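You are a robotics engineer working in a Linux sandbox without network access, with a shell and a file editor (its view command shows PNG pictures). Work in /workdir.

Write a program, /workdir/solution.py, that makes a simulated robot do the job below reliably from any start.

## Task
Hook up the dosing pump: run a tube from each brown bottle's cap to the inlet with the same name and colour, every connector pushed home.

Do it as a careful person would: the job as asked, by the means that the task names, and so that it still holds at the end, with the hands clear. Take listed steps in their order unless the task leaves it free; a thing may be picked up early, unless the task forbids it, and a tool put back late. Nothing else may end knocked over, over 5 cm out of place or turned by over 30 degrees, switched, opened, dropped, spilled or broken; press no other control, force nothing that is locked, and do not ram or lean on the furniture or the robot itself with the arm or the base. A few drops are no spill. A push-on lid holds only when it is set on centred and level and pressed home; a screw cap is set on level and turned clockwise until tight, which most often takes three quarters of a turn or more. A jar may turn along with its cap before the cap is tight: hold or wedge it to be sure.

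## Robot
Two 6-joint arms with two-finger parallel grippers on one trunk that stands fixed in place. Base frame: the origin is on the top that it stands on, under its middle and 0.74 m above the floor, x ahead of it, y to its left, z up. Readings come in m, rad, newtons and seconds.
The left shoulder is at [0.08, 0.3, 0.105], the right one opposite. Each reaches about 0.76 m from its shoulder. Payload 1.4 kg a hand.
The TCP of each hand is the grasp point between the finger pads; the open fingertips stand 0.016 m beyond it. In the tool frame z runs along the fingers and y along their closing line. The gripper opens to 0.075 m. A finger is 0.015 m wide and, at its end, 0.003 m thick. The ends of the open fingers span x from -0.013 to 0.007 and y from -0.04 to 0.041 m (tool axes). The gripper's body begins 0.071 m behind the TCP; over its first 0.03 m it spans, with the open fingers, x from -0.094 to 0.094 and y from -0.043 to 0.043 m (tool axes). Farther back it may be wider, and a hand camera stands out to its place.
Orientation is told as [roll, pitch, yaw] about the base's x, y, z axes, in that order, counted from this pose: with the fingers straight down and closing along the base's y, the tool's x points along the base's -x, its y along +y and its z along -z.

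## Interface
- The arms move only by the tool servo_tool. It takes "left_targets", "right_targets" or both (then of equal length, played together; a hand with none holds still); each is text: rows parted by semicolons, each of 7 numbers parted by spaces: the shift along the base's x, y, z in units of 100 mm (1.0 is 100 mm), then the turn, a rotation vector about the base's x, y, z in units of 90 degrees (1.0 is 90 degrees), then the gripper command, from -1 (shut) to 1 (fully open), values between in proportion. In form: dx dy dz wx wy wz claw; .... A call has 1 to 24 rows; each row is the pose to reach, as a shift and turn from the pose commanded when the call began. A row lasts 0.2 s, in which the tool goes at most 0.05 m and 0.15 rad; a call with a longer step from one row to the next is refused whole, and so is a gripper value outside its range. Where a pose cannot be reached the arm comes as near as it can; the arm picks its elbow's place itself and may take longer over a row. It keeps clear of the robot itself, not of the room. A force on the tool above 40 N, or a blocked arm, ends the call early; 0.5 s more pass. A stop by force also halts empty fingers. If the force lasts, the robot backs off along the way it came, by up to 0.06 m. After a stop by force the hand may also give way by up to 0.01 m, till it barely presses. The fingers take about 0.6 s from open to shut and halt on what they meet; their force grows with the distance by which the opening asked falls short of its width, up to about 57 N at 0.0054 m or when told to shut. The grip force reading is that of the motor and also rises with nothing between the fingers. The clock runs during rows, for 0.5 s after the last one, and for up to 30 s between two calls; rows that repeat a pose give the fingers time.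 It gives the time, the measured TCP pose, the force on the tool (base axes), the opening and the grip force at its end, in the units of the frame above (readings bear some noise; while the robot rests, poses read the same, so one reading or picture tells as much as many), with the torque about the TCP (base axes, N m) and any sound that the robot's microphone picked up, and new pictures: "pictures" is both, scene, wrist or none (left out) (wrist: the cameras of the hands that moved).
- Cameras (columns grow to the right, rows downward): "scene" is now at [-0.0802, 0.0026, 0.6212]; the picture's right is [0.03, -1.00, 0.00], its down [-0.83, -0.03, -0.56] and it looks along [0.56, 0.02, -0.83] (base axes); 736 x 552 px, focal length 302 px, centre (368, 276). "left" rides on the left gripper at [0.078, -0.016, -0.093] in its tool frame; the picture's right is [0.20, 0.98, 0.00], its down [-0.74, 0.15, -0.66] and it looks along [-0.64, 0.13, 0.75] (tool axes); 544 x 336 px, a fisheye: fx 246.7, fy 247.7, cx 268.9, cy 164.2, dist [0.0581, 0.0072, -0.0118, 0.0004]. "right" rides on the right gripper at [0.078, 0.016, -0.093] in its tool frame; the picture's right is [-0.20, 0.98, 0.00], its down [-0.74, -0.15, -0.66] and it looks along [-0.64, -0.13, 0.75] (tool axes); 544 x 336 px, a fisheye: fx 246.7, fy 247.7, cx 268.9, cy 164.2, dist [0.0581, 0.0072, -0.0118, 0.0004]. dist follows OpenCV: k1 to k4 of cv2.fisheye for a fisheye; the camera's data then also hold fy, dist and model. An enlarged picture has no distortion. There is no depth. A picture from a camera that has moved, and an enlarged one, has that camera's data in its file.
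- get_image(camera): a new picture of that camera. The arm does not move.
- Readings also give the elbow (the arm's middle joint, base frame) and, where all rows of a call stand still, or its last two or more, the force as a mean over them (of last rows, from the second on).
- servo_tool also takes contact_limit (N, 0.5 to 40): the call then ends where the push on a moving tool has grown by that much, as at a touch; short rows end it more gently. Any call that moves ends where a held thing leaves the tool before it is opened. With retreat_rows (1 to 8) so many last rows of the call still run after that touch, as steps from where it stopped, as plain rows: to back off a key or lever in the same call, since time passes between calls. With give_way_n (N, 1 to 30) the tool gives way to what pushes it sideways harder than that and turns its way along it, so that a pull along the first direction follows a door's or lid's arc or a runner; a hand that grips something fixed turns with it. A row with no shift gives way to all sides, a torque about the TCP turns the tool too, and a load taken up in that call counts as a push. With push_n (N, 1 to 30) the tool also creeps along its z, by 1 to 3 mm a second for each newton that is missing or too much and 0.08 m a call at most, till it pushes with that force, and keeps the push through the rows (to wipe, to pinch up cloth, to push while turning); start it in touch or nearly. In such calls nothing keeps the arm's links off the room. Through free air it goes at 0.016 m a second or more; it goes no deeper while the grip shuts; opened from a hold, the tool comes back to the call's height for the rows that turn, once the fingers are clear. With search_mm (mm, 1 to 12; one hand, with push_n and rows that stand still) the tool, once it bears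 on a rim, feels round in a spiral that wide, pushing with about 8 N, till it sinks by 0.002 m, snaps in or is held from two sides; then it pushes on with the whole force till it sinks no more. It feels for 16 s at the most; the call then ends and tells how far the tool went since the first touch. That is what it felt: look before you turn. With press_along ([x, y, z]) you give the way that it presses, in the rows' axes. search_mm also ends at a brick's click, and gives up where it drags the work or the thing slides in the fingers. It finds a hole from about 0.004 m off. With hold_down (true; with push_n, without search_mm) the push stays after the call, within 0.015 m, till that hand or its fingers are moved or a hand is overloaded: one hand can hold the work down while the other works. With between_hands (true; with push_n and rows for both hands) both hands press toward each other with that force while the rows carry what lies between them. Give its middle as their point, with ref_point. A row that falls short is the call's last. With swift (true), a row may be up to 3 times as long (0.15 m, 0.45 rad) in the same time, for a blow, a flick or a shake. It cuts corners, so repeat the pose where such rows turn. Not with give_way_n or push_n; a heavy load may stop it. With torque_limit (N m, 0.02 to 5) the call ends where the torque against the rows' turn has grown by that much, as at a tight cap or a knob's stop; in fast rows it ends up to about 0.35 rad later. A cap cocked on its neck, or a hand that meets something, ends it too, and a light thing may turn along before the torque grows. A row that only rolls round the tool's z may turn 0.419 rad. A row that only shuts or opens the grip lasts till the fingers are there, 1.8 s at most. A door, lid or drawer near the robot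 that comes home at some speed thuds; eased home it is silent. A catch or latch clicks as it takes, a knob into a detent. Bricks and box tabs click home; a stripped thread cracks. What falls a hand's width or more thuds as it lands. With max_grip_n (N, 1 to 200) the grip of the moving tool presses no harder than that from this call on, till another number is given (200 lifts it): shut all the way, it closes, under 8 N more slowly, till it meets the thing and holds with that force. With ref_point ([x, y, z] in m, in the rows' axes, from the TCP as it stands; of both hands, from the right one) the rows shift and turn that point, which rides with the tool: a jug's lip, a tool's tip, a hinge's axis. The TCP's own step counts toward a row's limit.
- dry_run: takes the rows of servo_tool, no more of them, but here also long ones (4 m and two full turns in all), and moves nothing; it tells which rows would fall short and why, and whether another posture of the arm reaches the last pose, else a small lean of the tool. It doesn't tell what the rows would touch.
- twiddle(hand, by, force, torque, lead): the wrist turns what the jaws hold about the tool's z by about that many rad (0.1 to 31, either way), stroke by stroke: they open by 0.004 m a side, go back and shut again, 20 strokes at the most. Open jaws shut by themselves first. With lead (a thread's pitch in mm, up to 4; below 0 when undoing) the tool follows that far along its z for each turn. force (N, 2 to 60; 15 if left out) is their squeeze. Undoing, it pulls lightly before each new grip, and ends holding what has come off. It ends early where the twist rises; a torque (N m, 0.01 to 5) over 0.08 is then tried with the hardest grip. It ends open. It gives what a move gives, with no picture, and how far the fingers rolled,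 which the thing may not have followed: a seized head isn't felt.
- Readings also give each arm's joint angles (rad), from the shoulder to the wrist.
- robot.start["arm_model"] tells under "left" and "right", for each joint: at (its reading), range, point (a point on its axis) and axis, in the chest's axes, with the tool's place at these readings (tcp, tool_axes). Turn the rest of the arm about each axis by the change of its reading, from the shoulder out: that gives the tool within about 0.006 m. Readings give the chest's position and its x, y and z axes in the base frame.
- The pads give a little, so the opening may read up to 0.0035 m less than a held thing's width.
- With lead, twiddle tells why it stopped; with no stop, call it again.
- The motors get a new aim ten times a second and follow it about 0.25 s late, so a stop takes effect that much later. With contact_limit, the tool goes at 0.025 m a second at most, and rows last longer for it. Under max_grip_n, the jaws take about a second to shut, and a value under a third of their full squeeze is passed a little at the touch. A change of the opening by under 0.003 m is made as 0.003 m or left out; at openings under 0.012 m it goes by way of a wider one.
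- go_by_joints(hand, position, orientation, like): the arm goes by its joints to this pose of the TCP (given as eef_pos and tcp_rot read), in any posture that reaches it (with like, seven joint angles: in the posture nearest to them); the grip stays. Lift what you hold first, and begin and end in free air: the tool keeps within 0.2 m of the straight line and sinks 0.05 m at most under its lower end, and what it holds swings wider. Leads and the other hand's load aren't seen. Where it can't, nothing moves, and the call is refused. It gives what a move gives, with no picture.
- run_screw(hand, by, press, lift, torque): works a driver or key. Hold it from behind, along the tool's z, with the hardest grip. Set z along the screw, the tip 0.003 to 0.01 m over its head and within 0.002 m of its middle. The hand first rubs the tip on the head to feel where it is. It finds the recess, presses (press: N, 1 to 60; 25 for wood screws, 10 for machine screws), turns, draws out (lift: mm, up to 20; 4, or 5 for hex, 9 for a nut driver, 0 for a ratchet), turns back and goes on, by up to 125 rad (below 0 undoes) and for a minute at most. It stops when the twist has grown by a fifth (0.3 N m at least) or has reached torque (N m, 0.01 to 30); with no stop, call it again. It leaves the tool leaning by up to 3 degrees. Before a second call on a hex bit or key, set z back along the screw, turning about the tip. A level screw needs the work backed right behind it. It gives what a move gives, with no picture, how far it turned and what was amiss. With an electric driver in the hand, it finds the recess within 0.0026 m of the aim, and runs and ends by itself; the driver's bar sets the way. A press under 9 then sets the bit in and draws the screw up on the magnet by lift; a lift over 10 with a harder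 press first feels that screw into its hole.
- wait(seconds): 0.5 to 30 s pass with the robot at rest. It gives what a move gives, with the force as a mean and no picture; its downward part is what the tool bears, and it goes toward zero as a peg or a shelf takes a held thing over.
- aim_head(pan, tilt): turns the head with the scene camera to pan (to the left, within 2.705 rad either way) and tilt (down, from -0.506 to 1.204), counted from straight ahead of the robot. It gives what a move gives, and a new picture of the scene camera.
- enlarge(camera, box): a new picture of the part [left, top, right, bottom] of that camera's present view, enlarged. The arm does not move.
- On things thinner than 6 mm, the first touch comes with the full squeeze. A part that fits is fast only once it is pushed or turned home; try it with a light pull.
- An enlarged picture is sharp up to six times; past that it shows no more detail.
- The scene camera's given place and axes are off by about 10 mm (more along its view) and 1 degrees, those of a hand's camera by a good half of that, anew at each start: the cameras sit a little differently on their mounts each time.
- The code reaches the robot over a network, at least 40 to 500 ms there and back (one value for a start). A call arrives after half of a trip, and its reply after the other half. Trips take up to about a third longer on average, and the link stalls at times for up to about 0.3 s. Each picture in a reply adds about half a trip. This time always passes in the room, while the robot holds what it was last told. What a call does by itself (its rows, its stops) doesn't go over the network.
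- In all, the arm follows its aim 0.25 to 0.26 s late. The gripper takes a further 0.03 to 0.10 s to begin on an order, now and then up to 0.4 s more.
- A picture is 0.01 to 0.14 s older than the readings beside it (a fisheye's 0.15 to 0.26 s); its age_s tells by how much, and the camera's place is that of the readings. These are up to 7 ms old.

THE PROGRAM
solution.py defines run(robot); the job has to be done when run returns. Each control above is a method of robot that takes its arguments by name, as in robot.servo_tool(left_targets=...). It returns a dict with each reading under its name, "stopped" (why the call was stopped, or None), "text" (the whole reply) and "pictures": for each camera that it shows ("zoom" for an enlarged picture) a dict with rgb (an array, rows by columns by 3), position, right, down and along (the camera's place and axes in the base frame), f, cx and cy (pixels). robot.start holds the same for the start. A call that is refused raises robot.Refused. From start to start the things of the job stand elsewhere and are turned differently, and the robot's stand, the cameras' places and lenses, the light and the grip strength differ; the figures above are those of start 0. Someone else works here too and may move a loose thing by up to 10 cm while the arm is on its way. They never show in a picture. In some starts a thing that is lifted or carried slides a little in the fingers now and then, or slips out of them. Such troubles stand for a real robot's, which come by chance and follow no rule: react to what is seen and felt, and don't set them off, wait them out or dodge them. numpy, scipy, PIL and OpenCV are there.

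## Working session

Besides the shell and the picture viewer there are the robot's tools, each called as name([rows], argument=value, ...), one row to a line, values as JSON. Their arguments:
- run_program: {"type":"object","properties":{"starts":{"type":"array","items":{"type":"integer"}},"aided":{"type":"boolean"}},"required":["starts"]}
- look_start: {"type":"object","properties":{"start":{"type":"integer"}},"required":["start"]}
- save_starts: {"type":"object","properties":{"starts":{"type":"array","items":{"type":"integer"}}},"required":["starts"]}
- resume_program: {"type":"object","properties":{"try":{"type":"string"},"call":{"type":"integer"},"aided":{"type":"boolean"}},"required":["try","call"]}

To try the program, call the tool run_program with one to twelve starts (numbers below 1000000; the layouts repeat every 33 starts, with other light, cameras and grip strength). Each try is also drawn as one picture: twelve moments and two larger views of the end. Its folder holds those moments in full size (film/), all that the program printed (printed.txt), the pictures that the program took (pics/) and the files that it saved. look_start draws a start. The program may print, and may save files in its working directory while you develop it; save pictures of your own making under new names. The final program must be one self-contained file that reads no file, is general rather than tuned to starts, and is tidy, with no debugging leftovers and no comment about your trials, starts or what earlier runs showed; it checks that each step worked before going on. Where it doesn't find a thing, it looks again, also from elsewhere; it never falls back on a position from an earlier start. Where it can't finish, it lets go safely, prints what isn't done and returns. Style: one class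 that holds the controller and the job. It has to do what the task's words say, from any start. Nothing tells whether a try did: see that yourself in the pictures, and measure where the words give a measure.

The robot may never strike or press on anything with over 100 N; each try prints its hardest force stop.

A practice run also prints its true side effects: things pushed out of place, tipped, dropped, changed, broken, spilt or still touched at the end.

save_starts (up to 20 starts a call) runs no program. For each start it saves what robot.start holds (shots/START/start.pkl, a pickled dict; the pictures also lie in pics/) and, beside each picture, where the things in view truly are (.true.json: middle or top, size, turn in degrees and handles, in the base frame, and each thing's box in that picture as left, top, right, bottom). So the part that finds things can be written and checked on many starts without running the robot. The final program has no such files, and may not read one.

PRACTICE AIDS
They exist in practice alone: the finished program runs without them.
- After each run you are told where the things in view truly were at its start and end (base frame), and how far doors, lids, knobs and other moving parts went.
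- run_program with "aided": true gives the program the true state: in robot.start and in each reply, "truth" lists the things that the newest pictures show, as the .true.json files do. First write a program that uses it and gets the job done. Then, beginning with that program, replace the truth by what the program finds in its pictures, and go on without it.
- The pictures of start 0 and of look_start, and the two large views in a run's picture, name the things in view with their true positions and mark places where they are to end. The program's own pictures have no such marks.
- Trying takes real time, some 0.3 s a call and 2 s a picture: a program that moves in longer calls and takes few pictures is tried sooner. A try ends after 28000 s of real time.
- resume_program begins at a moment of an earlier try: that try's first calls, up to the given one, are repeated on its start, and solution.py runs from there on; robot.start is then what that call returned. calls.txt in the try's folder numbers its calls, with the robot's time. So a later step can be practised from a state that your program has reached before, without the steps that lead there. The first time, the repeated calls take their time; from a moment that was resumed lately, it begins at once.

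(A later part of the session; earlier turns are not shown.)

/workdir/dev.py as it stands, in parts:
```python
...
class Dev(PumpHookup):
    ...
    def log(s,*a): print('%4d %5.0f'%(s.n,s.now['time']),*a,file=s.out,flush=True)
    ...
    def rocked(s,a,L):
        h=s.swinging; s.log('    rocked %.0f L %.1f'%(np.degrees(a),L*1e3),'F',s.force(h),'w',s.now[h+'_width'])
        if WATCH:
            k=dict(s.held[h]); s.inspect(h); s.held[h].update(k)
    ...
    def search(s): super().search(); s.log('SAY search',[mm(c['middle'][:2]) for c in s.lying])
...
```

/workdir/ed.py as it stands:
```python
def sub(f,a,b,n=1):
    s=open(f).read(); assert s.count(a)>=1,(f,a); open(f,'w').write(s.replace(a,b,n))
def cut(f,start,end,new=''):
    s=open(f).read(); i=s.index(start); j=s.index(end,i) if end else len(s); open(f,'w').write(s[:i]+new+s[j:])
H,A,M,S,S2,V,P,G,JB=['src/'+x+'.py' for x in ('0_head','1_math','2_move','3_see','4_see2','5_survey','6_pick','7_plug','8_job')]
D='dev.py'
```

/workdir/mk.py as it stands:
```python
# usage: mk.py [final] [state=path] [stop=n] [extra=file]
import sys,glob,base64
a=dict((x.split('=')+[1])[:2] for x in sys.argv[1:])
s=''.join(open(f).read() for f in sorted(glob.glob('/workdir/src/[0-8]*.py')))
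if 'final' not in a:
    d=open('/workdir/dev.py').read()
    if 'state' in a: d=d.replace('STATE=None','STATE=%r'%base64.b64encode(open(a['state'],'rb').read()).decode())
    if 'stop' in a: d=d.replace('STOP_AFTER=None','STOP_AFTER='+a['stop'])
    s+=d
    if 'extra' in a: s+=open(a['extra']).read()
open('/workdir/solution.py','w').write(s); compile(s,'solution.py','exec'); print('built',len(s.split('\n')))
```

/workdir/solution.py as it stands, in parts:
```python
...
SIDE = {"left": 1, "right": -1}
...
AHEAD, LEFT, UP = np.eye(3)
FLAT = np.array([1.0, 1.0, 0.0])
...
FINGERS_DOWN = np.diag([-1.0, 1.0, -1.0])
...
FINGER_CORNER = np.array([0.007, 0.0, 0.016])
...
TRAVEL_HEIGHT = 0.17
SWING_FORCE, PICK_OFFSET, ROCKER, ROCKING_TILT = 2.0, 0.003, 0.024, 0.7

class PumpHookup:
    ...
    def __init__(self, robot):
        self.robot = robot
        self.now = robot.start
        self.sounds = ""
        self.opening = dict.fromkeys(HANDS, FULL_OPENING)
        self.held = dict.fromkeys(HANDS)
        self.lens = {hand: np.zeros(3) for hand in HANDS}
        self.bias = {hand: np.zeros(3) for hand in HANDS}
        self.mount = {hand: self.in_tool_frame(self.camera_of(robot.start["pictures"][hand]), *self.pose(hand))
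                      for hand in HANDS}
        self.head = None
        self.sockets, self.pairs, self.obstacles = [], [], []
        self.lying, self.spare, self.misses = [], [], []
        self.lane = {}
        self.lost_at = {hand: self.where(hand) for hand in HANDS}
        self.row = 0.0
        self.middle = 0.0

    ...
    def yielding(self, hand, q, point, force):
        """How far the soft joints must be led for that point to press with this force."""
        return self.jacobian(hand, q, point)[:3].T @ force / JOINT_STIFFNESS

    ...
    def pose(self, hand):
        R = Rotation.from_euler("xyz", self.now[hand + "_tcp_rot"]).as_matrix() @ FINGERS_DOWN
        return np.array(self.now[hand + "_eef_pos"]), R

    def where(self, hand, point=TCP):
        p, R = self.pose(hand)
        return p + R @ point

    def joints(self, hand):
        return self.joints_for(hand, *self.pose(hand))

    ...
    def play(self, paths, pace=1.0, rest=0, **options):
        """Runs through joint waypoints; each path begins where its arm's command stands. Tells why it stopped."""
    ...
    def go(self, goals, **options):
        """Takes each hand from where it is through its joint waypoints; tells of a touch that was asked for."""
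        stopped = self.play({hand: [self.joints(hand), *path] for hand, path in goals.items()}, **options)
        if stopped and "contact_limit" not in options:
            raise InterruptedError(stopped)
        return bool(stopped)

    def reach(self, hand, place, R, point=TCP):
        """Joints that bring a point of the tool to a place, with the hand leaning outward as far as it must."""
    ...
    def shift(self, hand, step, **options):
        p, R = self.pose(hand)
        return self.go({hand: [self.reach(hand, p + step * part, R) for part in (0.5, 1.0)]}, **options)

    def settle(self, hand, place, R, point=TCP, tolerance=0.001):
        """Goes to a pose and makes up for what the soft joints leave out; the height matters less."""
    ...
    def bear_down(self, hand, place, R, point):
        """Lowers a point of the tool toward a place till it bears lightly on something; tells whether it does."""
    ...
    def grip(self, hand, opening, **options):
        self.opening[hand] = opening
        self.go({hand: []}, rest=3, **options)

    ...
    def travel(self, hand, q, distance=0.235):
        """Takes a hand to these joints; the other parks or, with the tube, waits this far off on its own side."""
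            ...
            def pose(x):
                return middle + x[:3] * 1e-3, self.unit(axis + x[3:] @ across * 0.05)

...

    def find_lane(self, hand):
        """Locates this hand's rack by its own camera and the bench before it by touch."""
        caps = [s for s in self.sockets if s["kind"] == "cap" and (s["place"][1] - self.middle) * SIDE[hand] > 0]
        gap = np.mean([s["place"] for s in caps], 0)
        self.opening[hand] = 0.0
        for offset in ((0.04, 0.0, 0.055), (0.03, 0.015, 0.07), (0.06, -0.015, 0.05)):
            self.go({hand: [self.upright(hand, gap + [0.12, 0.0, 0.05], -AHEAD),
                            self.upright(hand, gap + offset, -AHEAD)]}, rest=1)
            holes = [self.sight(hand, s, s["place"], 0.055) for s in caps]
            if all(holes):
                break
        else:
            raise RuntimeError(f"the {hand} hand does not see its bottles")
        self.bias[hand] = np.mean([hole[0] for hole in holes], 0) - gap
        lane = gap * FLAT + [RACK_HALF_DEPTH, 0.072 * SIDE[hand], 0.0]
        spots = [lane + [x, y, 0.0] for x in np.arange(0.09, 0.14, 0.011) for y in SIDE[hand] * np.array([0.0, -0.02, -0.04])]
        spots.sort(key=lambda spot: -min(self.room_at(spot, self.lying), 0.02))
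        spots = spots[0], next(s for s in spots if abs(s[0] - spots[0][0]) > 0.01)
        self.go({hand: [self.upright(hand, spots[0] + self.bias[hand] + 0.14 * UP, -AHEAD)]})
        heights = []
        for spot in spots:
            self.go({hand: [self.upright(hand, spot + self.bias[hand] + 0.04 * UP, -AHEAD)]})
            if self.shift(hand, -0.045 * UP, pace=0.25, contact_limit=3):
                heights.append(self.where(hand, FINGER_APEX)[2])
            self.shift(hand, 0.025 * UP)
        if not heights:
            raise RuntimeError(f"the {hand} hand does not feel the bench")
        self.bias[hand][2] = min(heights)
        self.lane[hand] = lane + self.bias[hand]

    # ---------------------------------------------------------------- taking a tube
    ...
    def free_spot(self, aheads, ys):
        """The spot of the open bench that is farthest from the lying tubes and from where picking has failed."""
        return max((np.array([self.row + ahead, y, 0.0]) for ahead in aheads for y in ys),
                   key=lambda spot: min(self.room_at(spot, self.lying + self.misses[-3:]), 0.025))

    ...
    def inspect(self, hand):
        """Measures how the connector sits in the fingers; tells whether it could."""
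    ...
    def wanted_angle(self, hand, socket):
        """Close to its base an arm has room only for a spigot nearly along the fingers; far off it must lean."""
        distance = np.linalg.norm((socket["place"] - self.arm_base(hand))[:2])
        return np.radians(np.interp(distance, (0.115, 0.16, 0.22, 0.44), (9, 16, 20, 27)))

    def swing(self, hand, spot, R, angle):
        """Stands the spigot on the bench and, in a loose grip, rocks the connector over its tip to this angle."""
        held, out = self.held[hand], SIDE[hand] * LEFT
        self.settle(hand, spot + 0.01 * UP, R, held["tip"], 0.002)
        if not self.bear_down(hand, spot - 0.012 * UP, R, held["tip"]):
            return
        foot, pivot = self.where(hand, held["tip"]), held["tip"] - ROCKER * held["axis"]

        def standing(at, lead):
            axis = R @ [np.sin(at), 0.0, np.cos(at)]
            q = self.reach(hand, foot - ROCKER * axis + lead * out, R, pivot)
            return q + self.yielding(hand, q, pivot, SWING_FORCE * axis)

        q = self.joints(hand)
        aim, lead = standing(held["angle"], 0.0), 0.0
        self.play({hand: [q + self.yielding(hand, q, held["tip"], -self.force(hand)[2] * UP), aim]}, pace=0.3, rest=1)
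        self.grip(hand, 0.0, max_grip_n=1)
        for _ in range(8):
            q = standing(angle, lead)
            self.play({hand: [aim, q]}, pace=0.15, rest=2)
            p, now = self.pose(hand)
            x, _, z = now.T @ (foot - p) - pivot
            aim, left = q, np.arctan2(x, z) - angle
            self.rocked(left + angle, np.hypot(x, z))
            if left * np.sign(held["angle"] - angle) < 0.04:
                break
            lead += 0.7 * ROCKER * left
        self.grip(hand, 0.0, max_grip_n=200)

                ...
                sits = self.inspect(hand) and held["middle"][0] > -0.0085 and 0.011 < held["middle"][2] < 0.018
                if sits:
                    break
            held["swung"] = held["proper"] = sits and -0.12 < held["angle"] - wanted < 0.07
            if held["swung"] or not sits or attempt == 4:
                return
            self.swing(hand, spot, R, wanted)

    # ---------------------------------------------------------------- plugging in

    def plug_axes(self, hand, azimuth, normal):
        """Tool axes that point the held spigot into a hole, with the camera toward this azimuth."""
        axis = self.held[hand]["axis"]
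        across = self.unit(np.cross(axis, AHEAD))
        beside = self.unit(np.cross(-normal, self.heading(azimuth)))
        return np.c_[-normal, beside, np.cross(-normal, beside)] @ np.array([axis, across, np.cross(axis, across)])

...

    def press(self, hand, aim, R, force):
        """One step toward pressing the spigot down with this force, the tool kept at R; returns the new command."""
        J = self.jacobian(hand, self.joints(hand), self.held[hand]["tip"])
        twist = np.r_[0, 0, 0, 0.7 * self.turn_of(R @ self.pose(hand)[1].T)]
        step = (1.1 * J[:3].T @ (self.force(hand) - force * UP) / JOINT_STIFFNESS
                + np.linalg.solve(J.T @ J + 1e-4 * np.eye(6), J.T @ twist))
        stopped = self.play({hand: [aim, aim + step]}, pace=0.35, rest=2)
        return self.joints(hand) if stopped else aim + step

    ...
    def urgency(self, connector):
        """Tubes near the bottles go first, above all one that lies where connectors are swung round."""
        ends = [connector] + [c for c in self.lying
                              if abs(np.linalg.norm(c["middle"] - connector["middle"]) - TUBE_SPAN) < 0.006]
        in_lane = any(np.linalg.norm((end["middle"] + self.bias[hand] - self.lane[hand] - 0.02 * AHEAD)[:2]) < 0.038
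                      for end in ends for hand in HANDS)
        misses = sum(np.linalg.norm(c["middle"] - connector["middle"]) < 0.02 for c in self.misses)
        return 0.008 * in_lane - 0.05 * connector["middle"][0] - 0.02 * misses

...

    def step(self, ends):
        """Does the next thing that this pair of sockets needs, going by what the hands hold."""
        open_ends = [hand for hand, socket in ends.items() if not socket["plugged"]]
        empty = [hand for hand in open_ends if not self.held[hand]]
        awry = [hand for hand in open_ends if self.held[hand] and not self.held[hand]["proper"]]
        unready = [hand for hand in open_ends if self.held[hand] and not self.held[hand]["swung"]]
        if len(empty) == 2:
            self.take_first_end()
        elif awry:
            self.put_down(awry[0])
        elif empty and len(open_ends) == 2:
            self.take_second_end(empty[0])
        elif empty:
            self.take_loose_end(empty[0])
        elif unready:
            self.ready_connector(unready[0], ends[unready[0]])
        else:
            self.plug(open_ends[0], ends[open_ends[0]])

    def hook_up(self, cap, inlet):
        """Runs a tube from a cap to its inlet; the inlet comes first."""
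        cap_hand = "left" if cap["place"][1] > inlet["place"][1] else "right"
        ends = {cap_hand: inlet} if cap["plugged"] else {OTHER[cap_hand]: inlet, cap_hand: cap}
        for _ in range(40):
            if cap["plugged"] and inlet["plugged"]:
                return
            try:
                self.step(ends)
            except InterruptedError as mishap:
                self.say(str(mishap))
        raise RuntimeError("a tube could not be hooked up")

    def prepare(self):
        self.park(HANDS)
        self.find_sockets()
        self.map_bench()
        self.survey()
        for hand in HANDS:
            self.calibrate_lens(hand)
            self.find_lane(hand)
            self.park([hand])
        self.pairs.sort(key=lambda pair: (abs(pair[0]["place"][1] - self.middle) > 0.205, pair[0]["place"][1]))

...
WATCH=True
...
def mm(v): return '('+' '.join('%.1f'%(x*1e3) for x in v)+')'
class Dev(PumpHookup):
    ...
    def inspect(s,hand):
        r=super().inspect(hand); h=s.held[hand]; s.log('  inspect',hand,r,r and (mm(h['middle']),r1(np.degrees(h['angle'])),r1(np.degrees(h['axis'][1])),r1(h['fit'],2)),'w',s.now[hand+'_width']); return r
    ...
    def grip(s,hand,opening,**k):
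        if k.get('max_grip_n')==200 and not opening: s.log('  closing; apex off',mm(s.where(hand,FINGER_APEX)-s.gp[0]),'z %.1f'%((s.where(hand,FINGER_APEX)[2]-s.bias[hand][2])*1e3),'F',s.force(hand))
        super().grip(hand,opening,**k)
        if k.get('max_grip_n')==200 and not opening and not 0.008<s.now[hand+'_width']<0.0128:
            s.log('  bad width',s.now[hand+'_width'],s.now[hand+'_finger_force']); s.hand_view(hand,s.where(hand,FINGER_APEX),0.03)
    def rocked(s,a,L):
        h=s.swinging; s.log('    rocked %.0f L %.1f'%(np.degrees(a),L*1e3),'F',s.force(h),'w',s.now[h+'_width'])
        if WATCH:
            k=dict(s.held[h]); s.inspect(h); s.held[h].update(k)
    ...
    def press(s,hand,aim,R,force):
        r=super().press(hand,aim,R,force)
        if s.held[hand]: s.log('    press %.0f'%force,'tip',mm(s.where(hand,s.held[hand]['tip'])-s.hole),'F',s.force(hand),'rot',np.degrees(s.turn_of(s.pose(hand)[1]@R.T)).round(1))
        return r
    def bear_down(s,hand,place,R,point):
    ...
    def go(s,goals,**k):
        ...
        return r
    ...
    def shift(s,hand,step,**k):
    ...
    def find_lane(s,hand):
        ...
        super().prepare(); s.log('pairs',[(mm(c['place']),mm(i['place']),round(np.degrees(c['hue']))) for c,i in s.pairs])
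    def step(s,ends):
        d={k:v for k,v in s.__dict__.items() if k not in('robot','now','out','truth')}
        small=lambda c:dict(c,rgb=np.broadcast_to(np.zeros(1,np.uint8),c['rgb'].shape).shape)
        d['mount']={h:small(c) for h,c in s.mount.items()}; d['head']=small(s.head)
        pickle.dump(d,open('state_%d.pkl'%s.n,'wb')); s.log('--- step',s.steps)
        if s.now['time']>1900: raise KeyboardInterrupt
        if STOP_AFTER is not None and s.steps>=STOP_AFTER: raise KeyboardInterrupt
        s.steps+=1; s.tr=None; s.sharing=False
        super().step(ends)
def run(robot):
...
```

run_program(starts=[9,19], aided=true)

```text
start 9: the program ran to its end; ended at 240 s after 152 calls; force stops 0; side effects: feed tube a is still touched; picture: runs/052_start9/film.png
truly, at the start (base frame, m): feed tube middle [0.383, 0.066, 0.003]; tube connector middle [0.385, -0.181, 0.006], turned 0.0 degrees; tube connector middle [0.381, 0.313, 0.006], turned -180.0 degrees; feed tube middle [0.36, -0.019, 0.003]; tube connector middle [0.36, -0.266, 0.006], turned 0.0 degrees; tube connector middle [0.362, 0.228, 0.006], turned 180.0 degrees; feed tube middle [0.293, -0.059, 0.003]; tube connector middle [0.29, -0.305, 0.006], turned -1.0 degrees; tube connector middle [0.295, 0.189, 0.006], turned 179.0 degrees; feed tube middle [0.248, 0.086, 0.003]; tube connector middle [0.231, -0.161, 0.006], turned -4.0 degrees; tube connector middle [0.264, 0.332, 0.006], turned 176.0 degrees; catch bottle middle [0.3, -0.383, 0.046], turned 90.0 degrees; catch bottle middle [0.3, -0.467, 0.046], turned 90.0 degrees; marine feed bottle middle [0.175, 0.295, 0.055], turned 90.0 degrees; violet feed bottle middle [0.175, 0.215, 0.055], turned 90.0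 degrees
truly, at the end (base frame, m): feed tube middle [0.38, 0.066, 0.003]; tube connector middle [0.385, -0.181, 0.006], turned 0.0 degrees; tube connector middle [0.381, 0.313, 0.006], turned 178.0 degrees; feed tube middle [0.36, -0.019, 0.003]; tube connector middle [0.36, -0.266, 0.006], turned 0.0 degrees; tube connector middle [0.362, 0.228, 0.006], turned 180.0 degrees; feed tube middle [0.29, -0.059, 0.003]; tube connector middle [0.29, -0.306, 0.006], turned -1.0 degrees; tube connector middle [0.294, 0.188, 0.006], turned 176.0 degrees; feed tube middle [0.328, 0.092, 0.055]; tube connector middle [0.35, -0.098, 0.143], turned 6.0 degrees; tube connector middle [0.341, 0.302, 0.008], turned -171.0 degrees; marine feed bottle middle [0.175, 0.295, 0.055], turned 90.0 degrees; violet feed bottle middle [0.175, 0.215, 0.055], turned 90.0 degrees; amber feed bottle middle [0.175, -0.115, 0.055], turned 90.0 degrees; citrus feed bottle middle [0.175, -0.195, 0.055], turned 90.0 degrees
stopped early

start 19: the program ran to its end; ended at 216 s after 142 calls; force stops 0; side effects: feed tube a is still touched; picture: runs/052_start19/film.png
truly, at the start (base frame, m): feed tube middle [0.441, -0.03, 0.003]; tube connector middle [0.463, -0.276, 0.006], turned 5.0 degrees; tube connector middle [0.42, 0.216, 0.006], turned -175.0 degrees; feed tube middle [0.352, -0.061, 0.003]; tube connector middle [0.326, -0.307, 0.006], turned -6.0 degrees; tube connector middle [0.379, 0.184, 0.006], turned 174.0 degrees; feed tube middle [0.392, 0.097, 0.003]; tube connector middle [0.362, -0.148, 0.006], turned -7.0 degrees; tube connector middle [0.421, 0.343, 0.006], turned 173.0 degrees; feed tube middle [0.297, 0.007, 0.003]; tube connector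 middle [0.287, -0.24, 0.006], turned -2.0 degrees; tube connector middle [0.305, 0.254, 0.006], turned 178.0 degrees; catch bottle middle [0.35, -0.383, 0.046], turned 90.0 degrees; marine feed bottle middle [0.225, 0.295, 0.055], turned 90.0 degrees; catch bottle middle [0.35, -0.467, 0.046], turned 90.0 degrees; violet feed bottle middle [0.225, 0.215, 0.055], turned 90.0 degrees
truly, at the end (base frame, m): feed tube middle [0.441, -0.03, 0.003]; tube connector middle [0.463, -0.276, 0.006], turned 5.0 degrees; tube connector middle [0.42, 0.216, 0.006], turned -175.0 degrees; feed tube middle [0.359, 0.06, 0.055]; tube connector middle [0.424, -0.114, 0.145], turned 10.0 degrees; tube connector middle [0.357, 0.276, 0.007], turned -178.0 degrees; feed tube middle [0.393, 0.097, 0.003]; tube connector middle [0.361, -0.148, 0.006], turned -7.0 degrees; tube connector middle [0.421, 0.343, 0.006], turned 173.0 degrees; feed tube middle [0.297, 0.007, 0.003]; tube connector middle [0.287, -0.24, 0.006], turned -2.0 degrees; tube connector middle [0.305, 0.254, 0.006], turned 178.0 degrees; violet feed bottle middle [0.225, 0.215, 0.055], turned 90.0 degrees; marine feed bottle middle [0.225, 0.295, 0.055], turned 90.0 degrees; amber feed bottle middle [0.225, -0.115, 0.055], turned 90.0 degrees; citrus feed bottle middle [0.225, -0.195, 0.055], turned 90.0 degrees
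stopped early
```

```bash
cd /workdir && for s in 9 19; do sed -n '/step 2/,/step 3/p' runs/052_start$s/log.txt | cut -c12-130 | head -42; done
```

```text
--- step 2
  inspect left True ('(1.9 -0.5 13.9)', 58.0, 1.3, 0.79) w 0.0105
swing left 24
    bear_down True from (0.6 -0.1 21.0) to (2.3 -0.7 13.4) F [ 0.9 -0.8  1.6]
    rocked 33 L 23.4 F [-0.6 -0.1 -0.4] w 0.0112
  inspect left True ('(2.3 -0.3 13.7)', 57.9, 0.7, 0.92) w 0.0112
    rocked 27 L 23.4 F [-0.5  0.4  0.5] w 0.0112
  inspect left True ('(1.7 -0.2 13.5)', 57.9, 0.3, 0.86) w 0.0112
    rocked 26 L 23.6 F [ 0.5 -0.7  0.4] w 0.0112
  inspect left True ('(1.8 -0.3 13.6)', 57.9, 0.5, 0.9) w 0.0112
  closing; apex off (58.1 243.7 18.0) z 21.4 F [ 0.5 -0.7  0.4]
  inspect left True ('(1.7 -0.7 14.0)', 58.0, 1.6, 0.78) w 0.0105
swing left 24
    bear_down True from (-1.0 0.9 22.6) to (-0.3 -0.6 13.5) F [ 0.5 -0.6  0.4]
    rocked 35 L 22.8 F [-1.1 -0.1  1.9] w 0.0112
  inspect left True ('(2.1 -0.0 13.7)', 57.9, 0.6, 0.94) w 0.0112
    rocked 30 L 23.1 F [-0.1 -1.7  0.8] w 0.0112
  inspect left True ('(2.0 -0.2 13.6)', 57.9, 0.5, 0.93) w 0.0112
    rocked 26 L 23.3 F [ 1.6 -0.1  1.1] w 0.0112
  inspect left True ('(1.7 -0.3 13.6)', 57.9, 0.3, 0.91) w 0.0112
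  closing; apex off (58.2 243.8 17.8) z 21.2 F [ 1.6 -0.1  1.1]
  inspect left True ('(1.6 -0.5 13.9)', 58.0, 1.2, 0.84) w 0.0105
swing left 24
    bear_down True from (1.3 0.5 24.1) to (1.9 -0.6 14.0) F [-0.7  0.4 -0.3]
    rocked 37 L 22.2 F [-0.8 -0.3  1.9] w 0.0112
  inspect left True ('(1.8 -0.3 13.6)', 57.9, 0.6, 0.93) w 0.0112
    rocked 26 L 22.5 F [-0.5  0.2  2.4] w 0.0112
  inspect left True ('(1.7 -0.3 13.5)', 57.8, 0.3, 0.91) w 0.0112
    rocked 25 L 23.0 F [-0.6  0.1  1.3] w 0.0112
  inspect left True ('(2.1 -0.2 13.6)', 57.9, 0.3, 0.89) w 0.0112
  closing; apex off (59.2 244.2 17.7) z 21.1 F [-0.6  0.1  1.3]
  inspect left True ('(1.5 -0.3 14.1)', 57.9, 1.4, 0.75) w 0.0105
swing left 24
    bear_down True from (1.1 -0.8 23.5) to (1.2 -1.0 13.6) F [-0.8  0.9  0.5]
    rocked 36 L 22.6 F [ 0.4 -0.1  0.9] w 0.0112
  inspect left True ('(2.1 0.1 13.4)', 57.8, 0.4, 0.88) w 0.0112
    rocked 27 L 23.1 F [1.7 0.8 1. ] w 0.0112
  inspect left True ('(1.8 -0.1 13.5)', 57.9, 0.4, 0.92) w 0.0112
    rocked 27 L 23.0 F [-0.1 -0.7  2.3] w 0.0112
  inspect left True ('(1.8 -0.4 13.4)', 57.8, 0.4, 0.89) w 0.0112
    rocked 23 L 23.5 F [ 0.8 -0.3  1. ] w 0.0112
  inspect left True ('(1.9 -0.0 13.5)', 57.8, 0.3, 0.85) w 0.0112
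--- step 2
  inspect left True ('(0.1 -0.4 14.7)', 58.9, 1.1, 0.88) w 0.0104
swing left 24
    bear_down True from (-0.2 0.1 19.5) to (1.0 -0.5 11.5) F [-0.7  1.   1.1]
    rocked 32 L 22.5 F [-0.4 -1.9  2. ] w 0.0112
  inspect left True ('(0.4 -0.1 14.5)', 58.9, 0.3, 0.97) w 0.0112
    rocked 31 L 22.9 F [ 1.1 -0.6  1.1] w 0.0112
  inspect left True ('(0.5 -0.2 14.5)', 58.8, 0.3, 0.97) w 0.0112
    rocked 26 L 23.4 F [ 1.3 -0.1  1.2] w 0.0112
  inspect left True ('(0.3 -0.3 14.5)', 58.8, 0.3, 0.97) w 0.0112
  closing; apex off (6.9 46.4 12.7) z 18.8 F [ 1.3 -0.1  1.2]
  inspect left True ('(-0.1 -0.4 15.0)', 58.9, 0.8, 0.85) w 0.0104
swing left 24
    bear_down True from (0.2 0.3 22.9) to (2.6 -0.5 11.3) F [ 0.1 -0.7  1.2]
    rocked 38 L 22.5 F [-0.2 -0.9  1.1] w 0.0112
  inspect left True ('(0.5 -0.2 14.4)', 58.8, 0.2, 0.94) w 0.0112
    rocked 30 L 23.1 F [-0.1 -0.5  0.6] w 0.0112
  inspect left True ('(0.4 -0.1 14.5)', 58.8, 0.2, 0.97) w 0.0112
    rocked 24 L 23.5 F [-0.2  0.4  0. ] w 0.0112
  inspect left True ('(0.2 -0.4 14.5)', 58.8, 0.3, 0.97) w 0.0112
  closing; apex off (5.0 47.5 12.6) z 18.6 F [-0.2  0.4  0. ]
  inspect left True ('(-0.3 -0.4 14.9)', 58.9, 1.0, 0.91) w 0.0104
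swing left 24
    bear_down True from (-1.5 0.1 22.3) to (0.8 1.1 11.7) F [-0.1 -0.5  0.2]
    rocked 32 L 22.3 F [-0.1 -0.4  2.1] w 0.0112
  inspect left True ('(0.1 -0.5 14.4)', 58.8, 0.2, 0.97) w 0.0112
    rocked 29 L 22.6 F [-1.3 -0.3  1.3] w 0.0112
  inspect left True ('(0.4 -0.0 14.5)', 58.7, 0.2, 0.97) w 0.0112
    rocked 29 L 22.7 F [-1.3 -1.   2.1] w 0.0112
  inspect left True ('(0.4 -0.1 14.5)', 58.7, 0.2, 0.96) w 0.0112
    rocked 25 L 23.0 F [-1.1 -1.   1.9] w 0.0112
  inspect left True ('(0.2 -0.1 14.4)', 58.8, 0.2, 0.97) w 0.0112
  closing; apex off (3.8 48.6 12.3) z 18.3 F [-1.1 -1.   1.9]
  inspect left True ('(-0.1 -0.2 15.0)', 58.9, 1.0, 0.94) w 0.0104
swing left 24
    bear_down False from (-0.0 0.3 25.3) to (6.4 -0.8 11.7) F [0.2 0.3 0.6]
  inspect left True ('(0.0 -0.4 14.9)', 58.9, 1.0, 0.92) w 0.0104
--- step 3
```

```bash
cd /workdir && ls runs/052_start9/state* runs/052_start19/state*; cat > x1.py <<'E'

FORCES=[3.5,5,6.5,8]*2
_sw=Dev.swing
def sw(s,*a):
    global SWING_FORCE
    SWING_FORCE=FORCES.pop(0); s.log('N',SWING_FORCE); _sw(s,*a)
Dev.swing=sw
E
sed -i "s/'F',s.force(h),'w',s.now\[h+'_width'\])\$/'F',s.force(h),'w',s.now[h+'_width'],s.now[h+'_finger_force'])/" dev.py; grep -n "step 2" runs/052_start9/log.txt
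```

```text
runs/052_start19/state_136.pkl
runs/052_start19/state_142.pkl
runs/052_start19/state_37.pkl
runs/052_start19/state_54.pkl
runs/052_start19/state_82.pkl
runs/052_start9/state_146.pkl
runs/052_start9/state_152.pkl
runs/052_start9/state_37.pkl
runs/052_start9/state_54.pkl
runs/052_start9/state_83.pkl
23:  83   140 --- step 2
```

```bash
cd /workdir && python3 mk.py state=runs/052_start9/state_83.pkl stop=3 extra=x1.py
```

```text
built 1434
```

resume_program(try="052_start9", call=83)

```text
start 9: the program ran to its end; ended at 246 s after 73 calls; force stops 0; side effects: feed tube a is still touched; feed tube b is still touched; picture: runs/053_start9/film.png
truly, at the start (base frame, m): feed tube middle [0.383, 0.066, 0.003]; tube connector middle [0.385, -0.181, 0.006], turned 0.0 degrees; tube connector middle [0.381, 0.313, 0.006], turned -180.0 degrees; feed tube middle [0.36, -0.019, 0.003]; tube connector middle [0.36, -0.266, 0.006], turned 0.0 degrees; tube connector middle [0.362, 0.228, 0.006], turned 180.0 degrees; feed tube middle [0.293, -0.059, 0.003]; tube connector middle [0.29, -0.305, 0.006], turned -1.0 degrees; tube connector middle [0.295, 0.189, 0.006], turned 179.0 degrees; feed tube middle [0.248, 0.086, 0.003]; tube connector middle [0.231, -0.161, 0.006], turned -4.0 degrees; tube connector middle [0.264, 0.332, 0.006], turned 176.0 degrees; catch bottle middle [0.3, -0.383, 0.046], turned 90.0 degrees; catch bottle middle [0.3, -0.467, 0.046], turned 90.0 degrees; marine feed bottle middle [0.175, 0.295, 0.055], turned 90.0 degrees; violet feed bottle middle [0.175, 0.215, 0.055], turned 90.0 degrees
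truly, at the end (base frame, m): feed tube middle [0.378, 0.066, 0.003]; tube connector middle [0.385, -0.181, 0.006], turned 0.0 degrees; tube connector middle [0.381, 0.313, 0.006], turned 175.0 degrees; feed tube middle [0.36, -0.019, 0.003]; tube connector middle [0.36, -0.266, 0.006], turned 0.0 degrees; tube connector middle [0.362, 0.228, 0.006], turned 180.0 degrees; feed tube middle [0.29, -0.059, 0.003]; tube connector middle [0.29, -0.306, 0.006], turned -1.0 degrees; tube connector middle [0.295, 0.187, 0.006], turned 178.0 degrees; feed tube middle [0.326, 0.0, 0.063]; tube connector middle [0.345, -0.164, 0.145], turned 6.0 degrees; tube connector middle [0.38, 0.16, 0.016], turned -159.0 degrees; citrus feed bottle middle [0.175, -0.195, 0.055], turned 90.0 degrees; amber feed bottle middle [0.175, -0.115, 0.055], turned 90.0 degrees; violet feed bottle middle [0.175, 0.215, 0.055], turned 90.0 degrees; dosing pump middle [0.185, 0.05, 0.039], turned 85.0 degrees
stopped early
```

```bash
cd /workdir && cat > rk.py <<'E'
import sys,re,glob
for f in [x for r in sys.argv[1:] for x in sorted(glob.glob('runs/'+r+'/log.txt'))]:
    print('==',f.split('/')[1],end='')
    for l in open(f):
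        m=re.search(r"inspect (\w+) True \('\(([^)]*)\)', ([-\d.]+).* w (\S+)",l)
        if m: v=m[2].split(); print(' [%.0f,%.0f %.0f°]'%(float(v[0]),float(v[2]),float(m[3])),end='')
        elif ' inspect ' in l: print(' [?]',end='')
        elif re.search(r'\d N ',l): print('\nN',l.split()[-1],end='')
        elif ' swing ' in l and 'FORCE' not in l: w=l.split(); print('\n',w[0],w[3][0],'->',w[4],end=':')
        elif 'rocked' in l:
            m=re.search(r'rocked (\S+) L (\S+) F \[([^]]*)\] w (\S+) ?(\S*)',l); F=m[3].split(); print(' %s/L%.0f/%.0f,%.0f'%(m[1],float(m[2]),float(F[1]),float(F[2])),end='')
        elif 'bear_down False' in l: print(' NOTOUCH',end='')
        elif 'lost' in l: print(' LOST',end='')
        elif 'TXT' in l and 'short' in l: print(' short',end='')
    print()
E
python3 rk.py 053*; grep rocked runs/053*/log.txt | head -3
```

```text
== 053_start9 [2,14 58°]
N 3.5
 86 l -> 24: 38/L22/0,3 [2,14 58°] 31/L22/-1,2 [2,14 58°] 28/L23/-0,3 [2,14 58°] 25/L23/-0,2 [2,14 58°] [2,14 58°]
N 5
 102 l -> 24: 40/L22/-1,3 [2,14 58°] 30/L23/-0,2 [2,14 58°] 29/L23/-1,2 [2,14 58°] 25/L23/-1,2 [2,14 58°] [2,14 58°]
N 6.5
 119 l -> 24: 45/L22/0,4 [2,13 58°] 35/L22/-1,5 [2,13 58°] 28/L22/-1,3 [2,13 58°] 25/L22/-2,4 [1,13 58°] [1,14 58°]
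N 8
 136 l -> 24: 50/L22/-1,5 [2,12 58°] 36/L21/-2,5 [2,12 58°] 30/L21/-1,5 [1,13 58°] 29/L22/-1,4 [1,13 58°] 25/L22/-1,4 [1,13 58°] [1,13 58°]
  92   156     rocked 38 L 22.2 F [-0.2  0.   2.7] w 0.0112 5.8
  94   159     rocked 31 L 22.3 F [ 1.6 -1.2  2.5] w 0.0112 5.8
  96   161     rocked 28 L 22.9 F [-0.3 -0.2  2.8] w 0.0112 5.5
```

```bash
cd /workdir && grep -A22 Traceback runs/051_start19/log.txt | grep -e "in " | tr '\n' ' ' | sed 's/File "solution.py",//g' | cut -c1-600; echo; grep -B12 Traceback runs/051_start19/log.txt | cut -c1-150; python3 - <<'E'
from ed import *
cut(G,'    def swing(','    # ---------------------------------------------------------------- plugging in','''    def draw_in(self, hand, aim, place, point, force):
        """Leads a point of the tool to a place at the bench's edge, pushing inward; returns the new command."""
        q = self.reach(hand, place, EDGE_AXES, point)
        q = q + self.yielding(hand, q, point, -force * AHEAD)
        stopped = self.play({hand: [aim, q]}, pace=0.25, rest=2)
        if stopped:
            raise InterruptedError(stopped)
        return q

    def feel_edge(self, hand, point):
        """Draws a point of the tool inward on its level till it stalls at the bench's edge; returns the command."""
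        aim, place = self.joints(hand), self.where(hand, point)
        for _ in range(10):
            aim = self.draw_in(hand, aim, place, point, 1.5)
            advance, place[0] = place[0] - self.where(hand, point)[0], self.where(hand, point)[0]
            if advance < 0.003:
                return aim
        raise InterruptedError(f"the {hand} hand does not feel the bench's edge")

    def swing(self, hand, spot, angle):
        """Hooks the spigot behind the bench's edge and draws it in, so that it turns in a loose grip to this angle."""
        held = self.held[hand]
        tip, pivot = held["tip"], held["tip"] - SWING_RADIUS * held["axis"]
        self.settle(hand, spot + [-0.012, 0.0, 0.01], EDGE_AXES, tip, 0.003)
        self.bear_down(hand, spot + [-0.012, 0.0, -0.012], EDGE_AXES, tip)
        level = min(self.where(hand, tip)[2], spot[2] + 0.004) - SWING_DEPTH
        self.go({hand: [self.reach(hand, spot * FLAT + [ahead, 0.0, level + 0.011], EDGE_AXES, tip)
                        for ahead in (-0.012, 0.014)]}, pace=0.5)
        for ahead in (0.014, 0.012, 0.01):
            self.go({hand: [self.reach(hand, spot * FLAT + [ahead, 0.0, level], EDGE_AXES, tip)]}, pace=0.4, rest=1)
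        aim = self.feel_edge(hand, tip)
        foot, force = np.r_[self.where(hand, tip)[:2], level], 1.2
        goal = foot - SWING_RADIUS * EDGE_AXES @ [np.sin(angle), 0.0, np.cos(angle)]
        place = goal + (foot - self.where(hand, tip))[2] * UP
        self.rocked(held["angle"], self.where(hand, tip) - foot)
        self.grip(hand, 0.0, max_grip_n=1)
        for _ in range(8):
            aim = self.draw_in(hand, aim, place, pivot, force)
            p, R = self.pose(hand)
            x, _, z = R.T @ (foot - p) - pivot
            left = np.arctan2(x, z) - angle
            self.rocked(left + angle, self.where(hand, pivot) - goal)
            if left < 0.04:
                break
            force += min(2.5 * left, 0.6)
            place[2] += 0.6 * (goal - self.where(hand, pivot))[2]
        self.grip(hand, 0.0, max_grip_n=200)

    def ready_connector(self, hand, socket, tether):
        """Swings the held connector to the angle that its socket needs, or finds it in need of a better grip."""
        held, wanted = self.held[hand], self.wanted_angle(hand, socket)
        y = tether["place"][1] if tether["plugged"] else self.middle + 0.26 * SIDE[hand]
        spot = self.free_spot([self.edge[hand] - 0.012], y + np.array([0.0, 0.015, -0.015, 0.03, -0.03]))
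        spot += self.bias[hand] + 0.012 * AHEAD
        self.travel(hand, self.reach(hand, spot + TRAVEL_HEIGHT * UP, EDGE_AXES))
        for attempt in range(5):
            for height in (0.05, 0.08):
                self.go({hand: [self.reach(hand, spot + [0.015, 0.0, height], EDGE_AXES)]}, pace=0.6, rest=1)
                sits = self.inspect(hand) and held["middle"][0] > -0.0085 and 0.011 < held["middle"][2] < 0.018
                if sits:
                    break
            held["swung"] = held["proper"] = sits and -0.3 < held["angle"] - wanted < 0.07
            if held["swung"] or not sits or attempt == 4 or held["angle"] < wanted:
                return
            self.swing(hand, spot, wanted - 0.04)

''')
sub(H,'SWING_FORCE, PICK_OFFSET, ROCKER, ROCKING_TILT = 2.0, 0.003, 0.024, 0.7','''PICK_OFFSET, SWING_RADIUS, SWING_DEPTH = 0.003, 0.024, 0.004
EDGE_AXES = Rotation.from_rotvec(-0.44 * LEFT).as_matrix() @ FINGERS_DOWN''')
sub(H,'self.lane = {}','self.edge = {}')
sub(V,'''    def find_lane(self, hand):
        """Locates this hand's rack by its own camera and the bench before it by touch."""''','''    def calibrate_reach(self, hand):
        """Ties this hand's readings to the head's map: the bottles by its own camera, the bench by touch."""''')
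cut(V,'        lane = gap * FLAT','        spots.sort','''        spots = [gap * FLAT + [x, y, 0.0] for x in np.arange(0.14, 0.2, 0.011) for y in (0.0, -0.02, 0.02)]
''')
sub(V,'''        self.lane[hand] = lane + self.bias[hand]
''','''
    def find_edge(self, hand):
        """Feels how far ahead of the bottles the bench ends."""
        for ahead in (0.31, 0.35, 0.39):
            place = np.array([self.row + ahead, self.middle + 0.26 * SIDE[hand], 0.0]) + self.bias[hand]
            self.go({hand: [self.reach(hand, place + 0.035 * UP, EDGE_AXES, FINGER_CORNER)]})
            if not self.bear_down(hand, place - 0.012 * UP, EDGE_AXES, FINGER_CORNER):
                self.feel_edge(hand, FINGER_CORNER)
                x, _, z = self.where(hand, FINGER_CORNER) - self.bias[hand]
                self.edge[hand] = x + 0.45 * z - self.row
                self.shift(hand, np.array([0.025, 0.0, 0.03]))
                return
        raise RuntimeError(f"the {hand} hand does not find the bench's edge")
''')
sub(JB,'''            self.find_lane(hand)
''','''            self.calibrate_reach(hand)
            self.find_edge(hand)
''')
cut(JB,'''        """Tubes near the bottles go first''','        misses = sum','''        """Tubes near the bottles go first, before the plugged ones hang over them."""
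''')
sub(JB,'return 0.008 * in_lane - 0.05','return -0.06')
sub(JB,'''    def step(self, ends):
''','''    def step(self, ends, pair):
''')
sub(JB,'''            self.ready_connector(unready[0], ends[unready[0]])
''','''            socket = ends[unready[0]]
            self.ready_connector(unready[0], socket, next(s for s in pair if s is not socket))
''')
sub(JB,'self.step(ends)','self.step(ends, (cap, inlet))')
sub(D,'def step(s,ends):','def step(s,ends,pair):'); sub(D,'super().step(ends)','super().step(ends,pair)')
cut(D,'    def rocked(','    def press(','''    def rocked(s,a,d):
        h=s.swinging; s.log('    rocked %.0f'%np.degrees(a),mm(d),'F',s.force(h),'w',s.now[h+'_width'])
        if WATCH:
            k=dict(s.held[h]); s.inspect(h); s.held[h].update(k)
    def swing(s,hand,spot,angle):
        s.log('swing',hand,round(np.degrees(angle)),mm(spot)); s.swinging=hand
        try: super().swing(hand,spot,angle)
        finally: s.swinging=None
    def feel_edge(s,hand,point):
        n=s.n; r=super().feel_edge(hand,point); s.log('    felt',s.n-n,mm(s.where(hand,point)),'F',s.force(hand)); return r
''')
cut(D,'    def find_lane(','    def prepare','''    def find_edge(s,hand):
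        super().find_edge(hand); s.log('edge',hand,round(s.edge[hand],4),'bias',mm(s.bias[hand]),'lens',mm(s.lens[hand]))
''')
sub(D,"if k.get('max_grip_n')==200 and not opening: s.log","if k.get('max_grip_n')==200 and not opening and not s.held[hand]: s.log")
sub('rk.py',"""m=re.search(r'rocked (\\S+) L (\\S+) F \\[([^]]*)\\] w (\\S+) ?(\\S*)',l); F=m[3].split(); print(' %s/L%.0f/%.0f,%.0f'%(m[1],float(m[2]),float(F[1]),float(F[2])),end='')""","""m=re.search(r'rocked (\\S+) \\(([^)]*)\\) F \\[([^]]*)\\]',l); F=m[3].split(); print(' %s/z%.0f/%.0f'%(m[1],float(m[2].split()[2]),float(F[0])),end='')""")
E
python3 mk.py stop=4
```

```text
   line 1434, in run    line 1298, in run    line 1279, in work    line 1257, in hook_up    line 1427, in step    line 1247, in step    line 1151, in plug    line 308, in travel 

 272   399 --- step 9
 276   408   inspect left True ('(3.1 -1.5 13.8)', 59.7, 0.7, 0.87) w 0.0104
 276   408 swing left 0.25/h12/F3.5
 281   414     corner (18.3 0.0 12.4) F [2.1 0.2 0.3] w 0.0115
 282   418     corner (-2.9 -0.3 22.8) F [ 5.  -0.7 -1.9] w 0.0112
 283   419     corner (-3.0 -0.3 22.6) F [ 6.1 -1.1 -1.2] w 0.0112
 284   421     corner (-3.4 -0.5 22.9) F [ 1.9 -0.8 -0.6] w 0.0112
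 285   423     corner (-3.6 -1.0 21.8) F [ 2.6 -0.2  1.3] w 0.0112
 286   424     corner (-2.9 -1.0 21.3) F [3.  0.3 1.5] w 0.0104
 289   427   inspect left True ('(-1.8 -1.4 15.4)', 19.4, 0.2, 0.87) w 0.0104
 289   427 --- step 10
 290   427   pump (-0.2 -0.0) (0.8 0.0) []
 291   430 Traceback (most recent call last):
built 1459
```

run_program(starts=[9,19])

```text
start 9: the program ran to its end; ended at 280 s after 182 calls; force stops 0; side effects: feed tube a is still touched; picture: runs/054_start9/film.png
truly, at the start (base frame, m): feed tube middle [0.383, 0.066, 0.003]; tube connector middle [0.385, -0.181, 0.006], turned 0.0 degrees; tube connector middle [0.381, 0.313, 0.006], turned -180.0 degrees; feed tube middle [0.36, -0.019, 0.003]; tube connector middle [0.36, -0.266, 0.006], turned 0.0 degrees; tube connector middle [0.362, 0.228, 0.006], turned 180.0 degrees; feed tube middle [0.293, -0.059, 0.003]; tube connector middle [0.29, -0.305, 0.006], turned -1.0 degrees; tube connector middle [0.295, 0.189, 0.006], turned 179.0 degrees; feed tube middle [0.248, 0.086, 0.003]; tube connector middle [0.231, -0.161, 0.006], turned -4.0 degrees; tube connector middle [0.264, 0.332, 0.006], turned 176.0 degrees; catch bottle middle [0.3, -0.383, 0.046], turned 90.0 degrees; catch bottle middle [0.3, -0.467, 0.046], turned 90.0 degrees; marine feed bottle middle [0.175, 0.295, 0.055], turned 90.0 degrees; violet feed bottle middle [0.175, 0.215, 0.055], turned 90.0 degrees
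truly, at the end (base frame, m): feed tube middle [0.383, 0.066, 0.003]; tube connector middle [0.385, -0.181, 0.006], turned 0.0 degrees; tube connector middle [0.381, 0.313, 0.006], turned -180.0 degrees; feed tube middle [0.36, -0.02, 0.003]; tube connector middle [0.36, -0.267, 0.006], turned 0.0 degrees; tube connector middle [0.362, 0.227, 0.006], turned 180.0 degrees; feed tube middle [0.293, -0.058, 0.003]; tube connector middle [0.29, -0.305, 0.006], turned -1.0 degrees; tube connector middle [0.295, 0.189, 0.006], turned 179.0 degrees; feed tube middle [0.353, 0.105, 0.048]; tube connector middle [0.35, -0.087, 0.135], turned 7.0 degrees; tube connector middle [0.329, 0.328, 0.006], turned -166.0 degrees; marine feed bottle middle [0.175, 0.295, 0.055], turned 90.0 degrees; violet feed bottle middle [0.175, 0.215, 0.055], turned 90.0 degrees; amber feed bottle middle [0.175, -0.115, 0.055], turned 90.0 degrees; citrus feed bottle middle [0.175, -0.195, 0.055], turned 90.0 degrees
stopped early

start 19: the program ran to its end; ended at 199 s after 121 calls; force stops 0; side effects: feed tube a is still touched; picture: runs/054_start19/film.png
truly, at the start (base frame, m): feed tube middle [0.441, -0.03, 0.003]; tube connector middle [0.463, -0.276, 0.006], turned 5.0 degrees; tube connector middle [0.42, 0.216, 0.006], turned -175.0 degrees; feed tube middle [0.352, -0.061, 0.003]; tube connector middle [0.326, -0.307, 0.006], turned -6.0 degrees; tube connector middle [0.379, 0.184, 0.006], turned 174.0 degrees; feed tube middle [0.392, 0.097, 0.003]; tube connector middle [0.362, -0.148, 0.006], turned -7.0 degrees; tube connector middle [0.421, 0.343, 0.006], turned 173.0 degrees; feed tube middle [0.297, 0.007, 0.003]; tube connector middle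 [0.287, -0.24, 0.006], turned -2.0 degrees; tube connector middle [0.305, 0.254, 0.006], turned 178.0 degrees; catch bottle middle [0.35, -0.383, 0.046], turned 90.0 degrees; marine feed bottle middle [0.225, 0.295, 0.055], turned 90.0 degrees; catch bottle middle [0.35, -0.467, 0.046], turned 90.0 degrees; violet feed bottle middle [0.225, 0.215, 0.055], turned 90.0 degrees
truly, at the end (base frame, m): feed tube middle [0.441, -0.03, 0.003]; tube connector middle [0.463, -0.276, 0.006], turned 5.0 degrees; tube connector middle [0.42, 0.216, 0.006], turned -175.0 degrees; feed tube middle [0.387, 0.102, 0.057]; tube connector middle [0.421, -0.107, 0.137], turned 10.0 degrees; tube connector middle [0.362, 0.33, 0.007], turned 176.0 degrees; feed tube middle [0.392, 0.099, 0.003]; tube connector middle [0.362, -0.146, 0.006], turned -7.0 degrees; tube connector middle [0.422, 0.344, 0.006], turned 173.0 degrees; feed tube middle [0.297, 0.007, 0.003]; tube connector middle [0.287, -0.24, 0.006], turned -2.0 degrees; tube connector middle [0.305, 0.254, 0.006], turned 178.0 degrees; marine feed bottle middle [0.225, 0.295, 0.055], turned 90.0 degrees; violet feed bottle middle [0.225, 0.215, 0.055], turned 90.0 degrees; amber feed bottle middle [0.225, -0.115, 0.055], turned 90.0 degrees; citrus feed bottle middle [0.225, -0.195, 0.055], turned 90.0 degrees
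stopped early
```

```bash
cd /workdir && python3 rk.py '054*'; grep -h -e felt -e " edge " -e " swing " -e bear_down -e SAY -e Error runs/054*/log.txt | cut -c1-130 | head -40
```

```text
== 054_start19 NOTOUCH NOTOUCH [3,16 58°]
 95 l -> 22: 58/z-6/4 [?] 18/z5/1 [1,18 27°] [0,18 27°] [0,18 27°]
== 054_start9 NOTOUCH NOTOUCH [2,13 58°]
 98 l -> 22: 58/z-8/3 [?] 21/z3/1 [2,13 50°] [1,15 51°]
 114 l -> 22: 51/z-9/3 [?] 13/z3/1 [1,14 40°] [2,13 39°]
 130 l -> 22: 39/z-6/2 [?] 10/z4/0 [0,14 37°] [1,13 36°]
 146 l -> 22: 37/z-6/4 [?] 28/z3/3 [1,14 32°] 26/z4/1 [0,14 32°] 24/z4/2 [0,14 33°] 24/z4/1 [1,14 33°] 24/z3/2 [1,14 33°] 24/z3/0 [0,14 33°] 25/z3/1 [0,14 34°] 27/z3/1 [1,14 36°] [0,14 36°]
  22    34     bear_down False from (-2.1 -0.9 56.9) to (8.0 0.2 6.4) F [-0.5 -0.8  1.5]
  25    39     felt 3 (511.4 314.9 -24.3) F [ 4.3 -0.5 -2. ]
  26    40 edge left 0.276 bias (-6.7 0.6 -0.0) lens (-2.7 0.4 3.8)
  43    72     bear_down False from (-0.8 3.5 57.0) to (5.9 1.0 6.5) F [ 1.8 -0.2  0.6]
  46    76     felt 3 (510.2 -214.2 -21.0) F [ 4.3 -0.3 -1.6]
  47    78 edge right 0.2759 bias (-6.8 -6.3 0.9) lens (-1.5 -2.5 0.6)
  95   162 swing left 22 (500.5 315.3 -0.0)
  98   167     bear_down True from (0.0 -1.6 13.6) to (0.3 -1.5 13.2) F [ 0.1 -0.3  3.8]
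 104   174     felt 2 (499.5 315.8 -9.2) F [4.1 0.1 0.7]
  22    36     bear_down False from (-1.6 0.2 52.1) to (5.6 0.5 5.9) F [0.6 0.6 0.3]
  26    42     felt 4 (458.4 309.0 -17.7) F [ 3.9 -0.5 -2.1]
  27    43 edge left 0.2699 bias (19.6 2.5 -0.4) lens (7.2 0.6 -7.1)
  44    76     bear_down False from (-3.2 2.9 55.9) to (7.5 2.3 5.7) F [-0.5  1.1  0.3]
  47    81     felt 3 (460.0 -206.4 -18.9) F [ 4.1 -0.1 -2. ]
  48    82 edge right 0.2818 bias (8.3 9.0 0.6) lens (-2.2 -1.4 -0.8)
  98   173 swing left 22 (450.7 309.2 -0.4)
 101   177     bear_down True from (-0.2 0.0 14.0) to (0.0 0.3 13.6) F [ 1.  -0.3  3.1]
 107   185     felt 2 (452.2 309.8 -10.5) F [ 3.   0.6 -0.1]
 114   192 swing left 22 (450.7 309.2 -0.4)
 117   197     bear_down True from (-1.1 -1.1 15.1) to (0.7 0.3 14.0) F [0.5 0.4 2.8]
 123   204     felt 2 (451.6 309.1 -11.3) F [ 3.4 -0.1 -0.2]
 130   212 swing left 22 (450.7 309.2 -0.4)
 133   216     bear_down True from (-1.7 0.3 17.2) to (0.4 -0.2 15.2) F [ 0.6 -0.2  3. ]
 139   224     felt 2 (449.9 309.1 -6.9) F [ 2.4 -0.2  0. ]
 146   231 swing left 22 (450.7 309.2 -0.4)
 149   236     bear_down True from (0.1 0.2 16.5) to (1.8 0.2 15.1) F [-0.1 -0.2  2.2]
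 155   243     felt 2 (451.4 308.9 -7.3) F [ 3.5 -0.9 -0.8]
```

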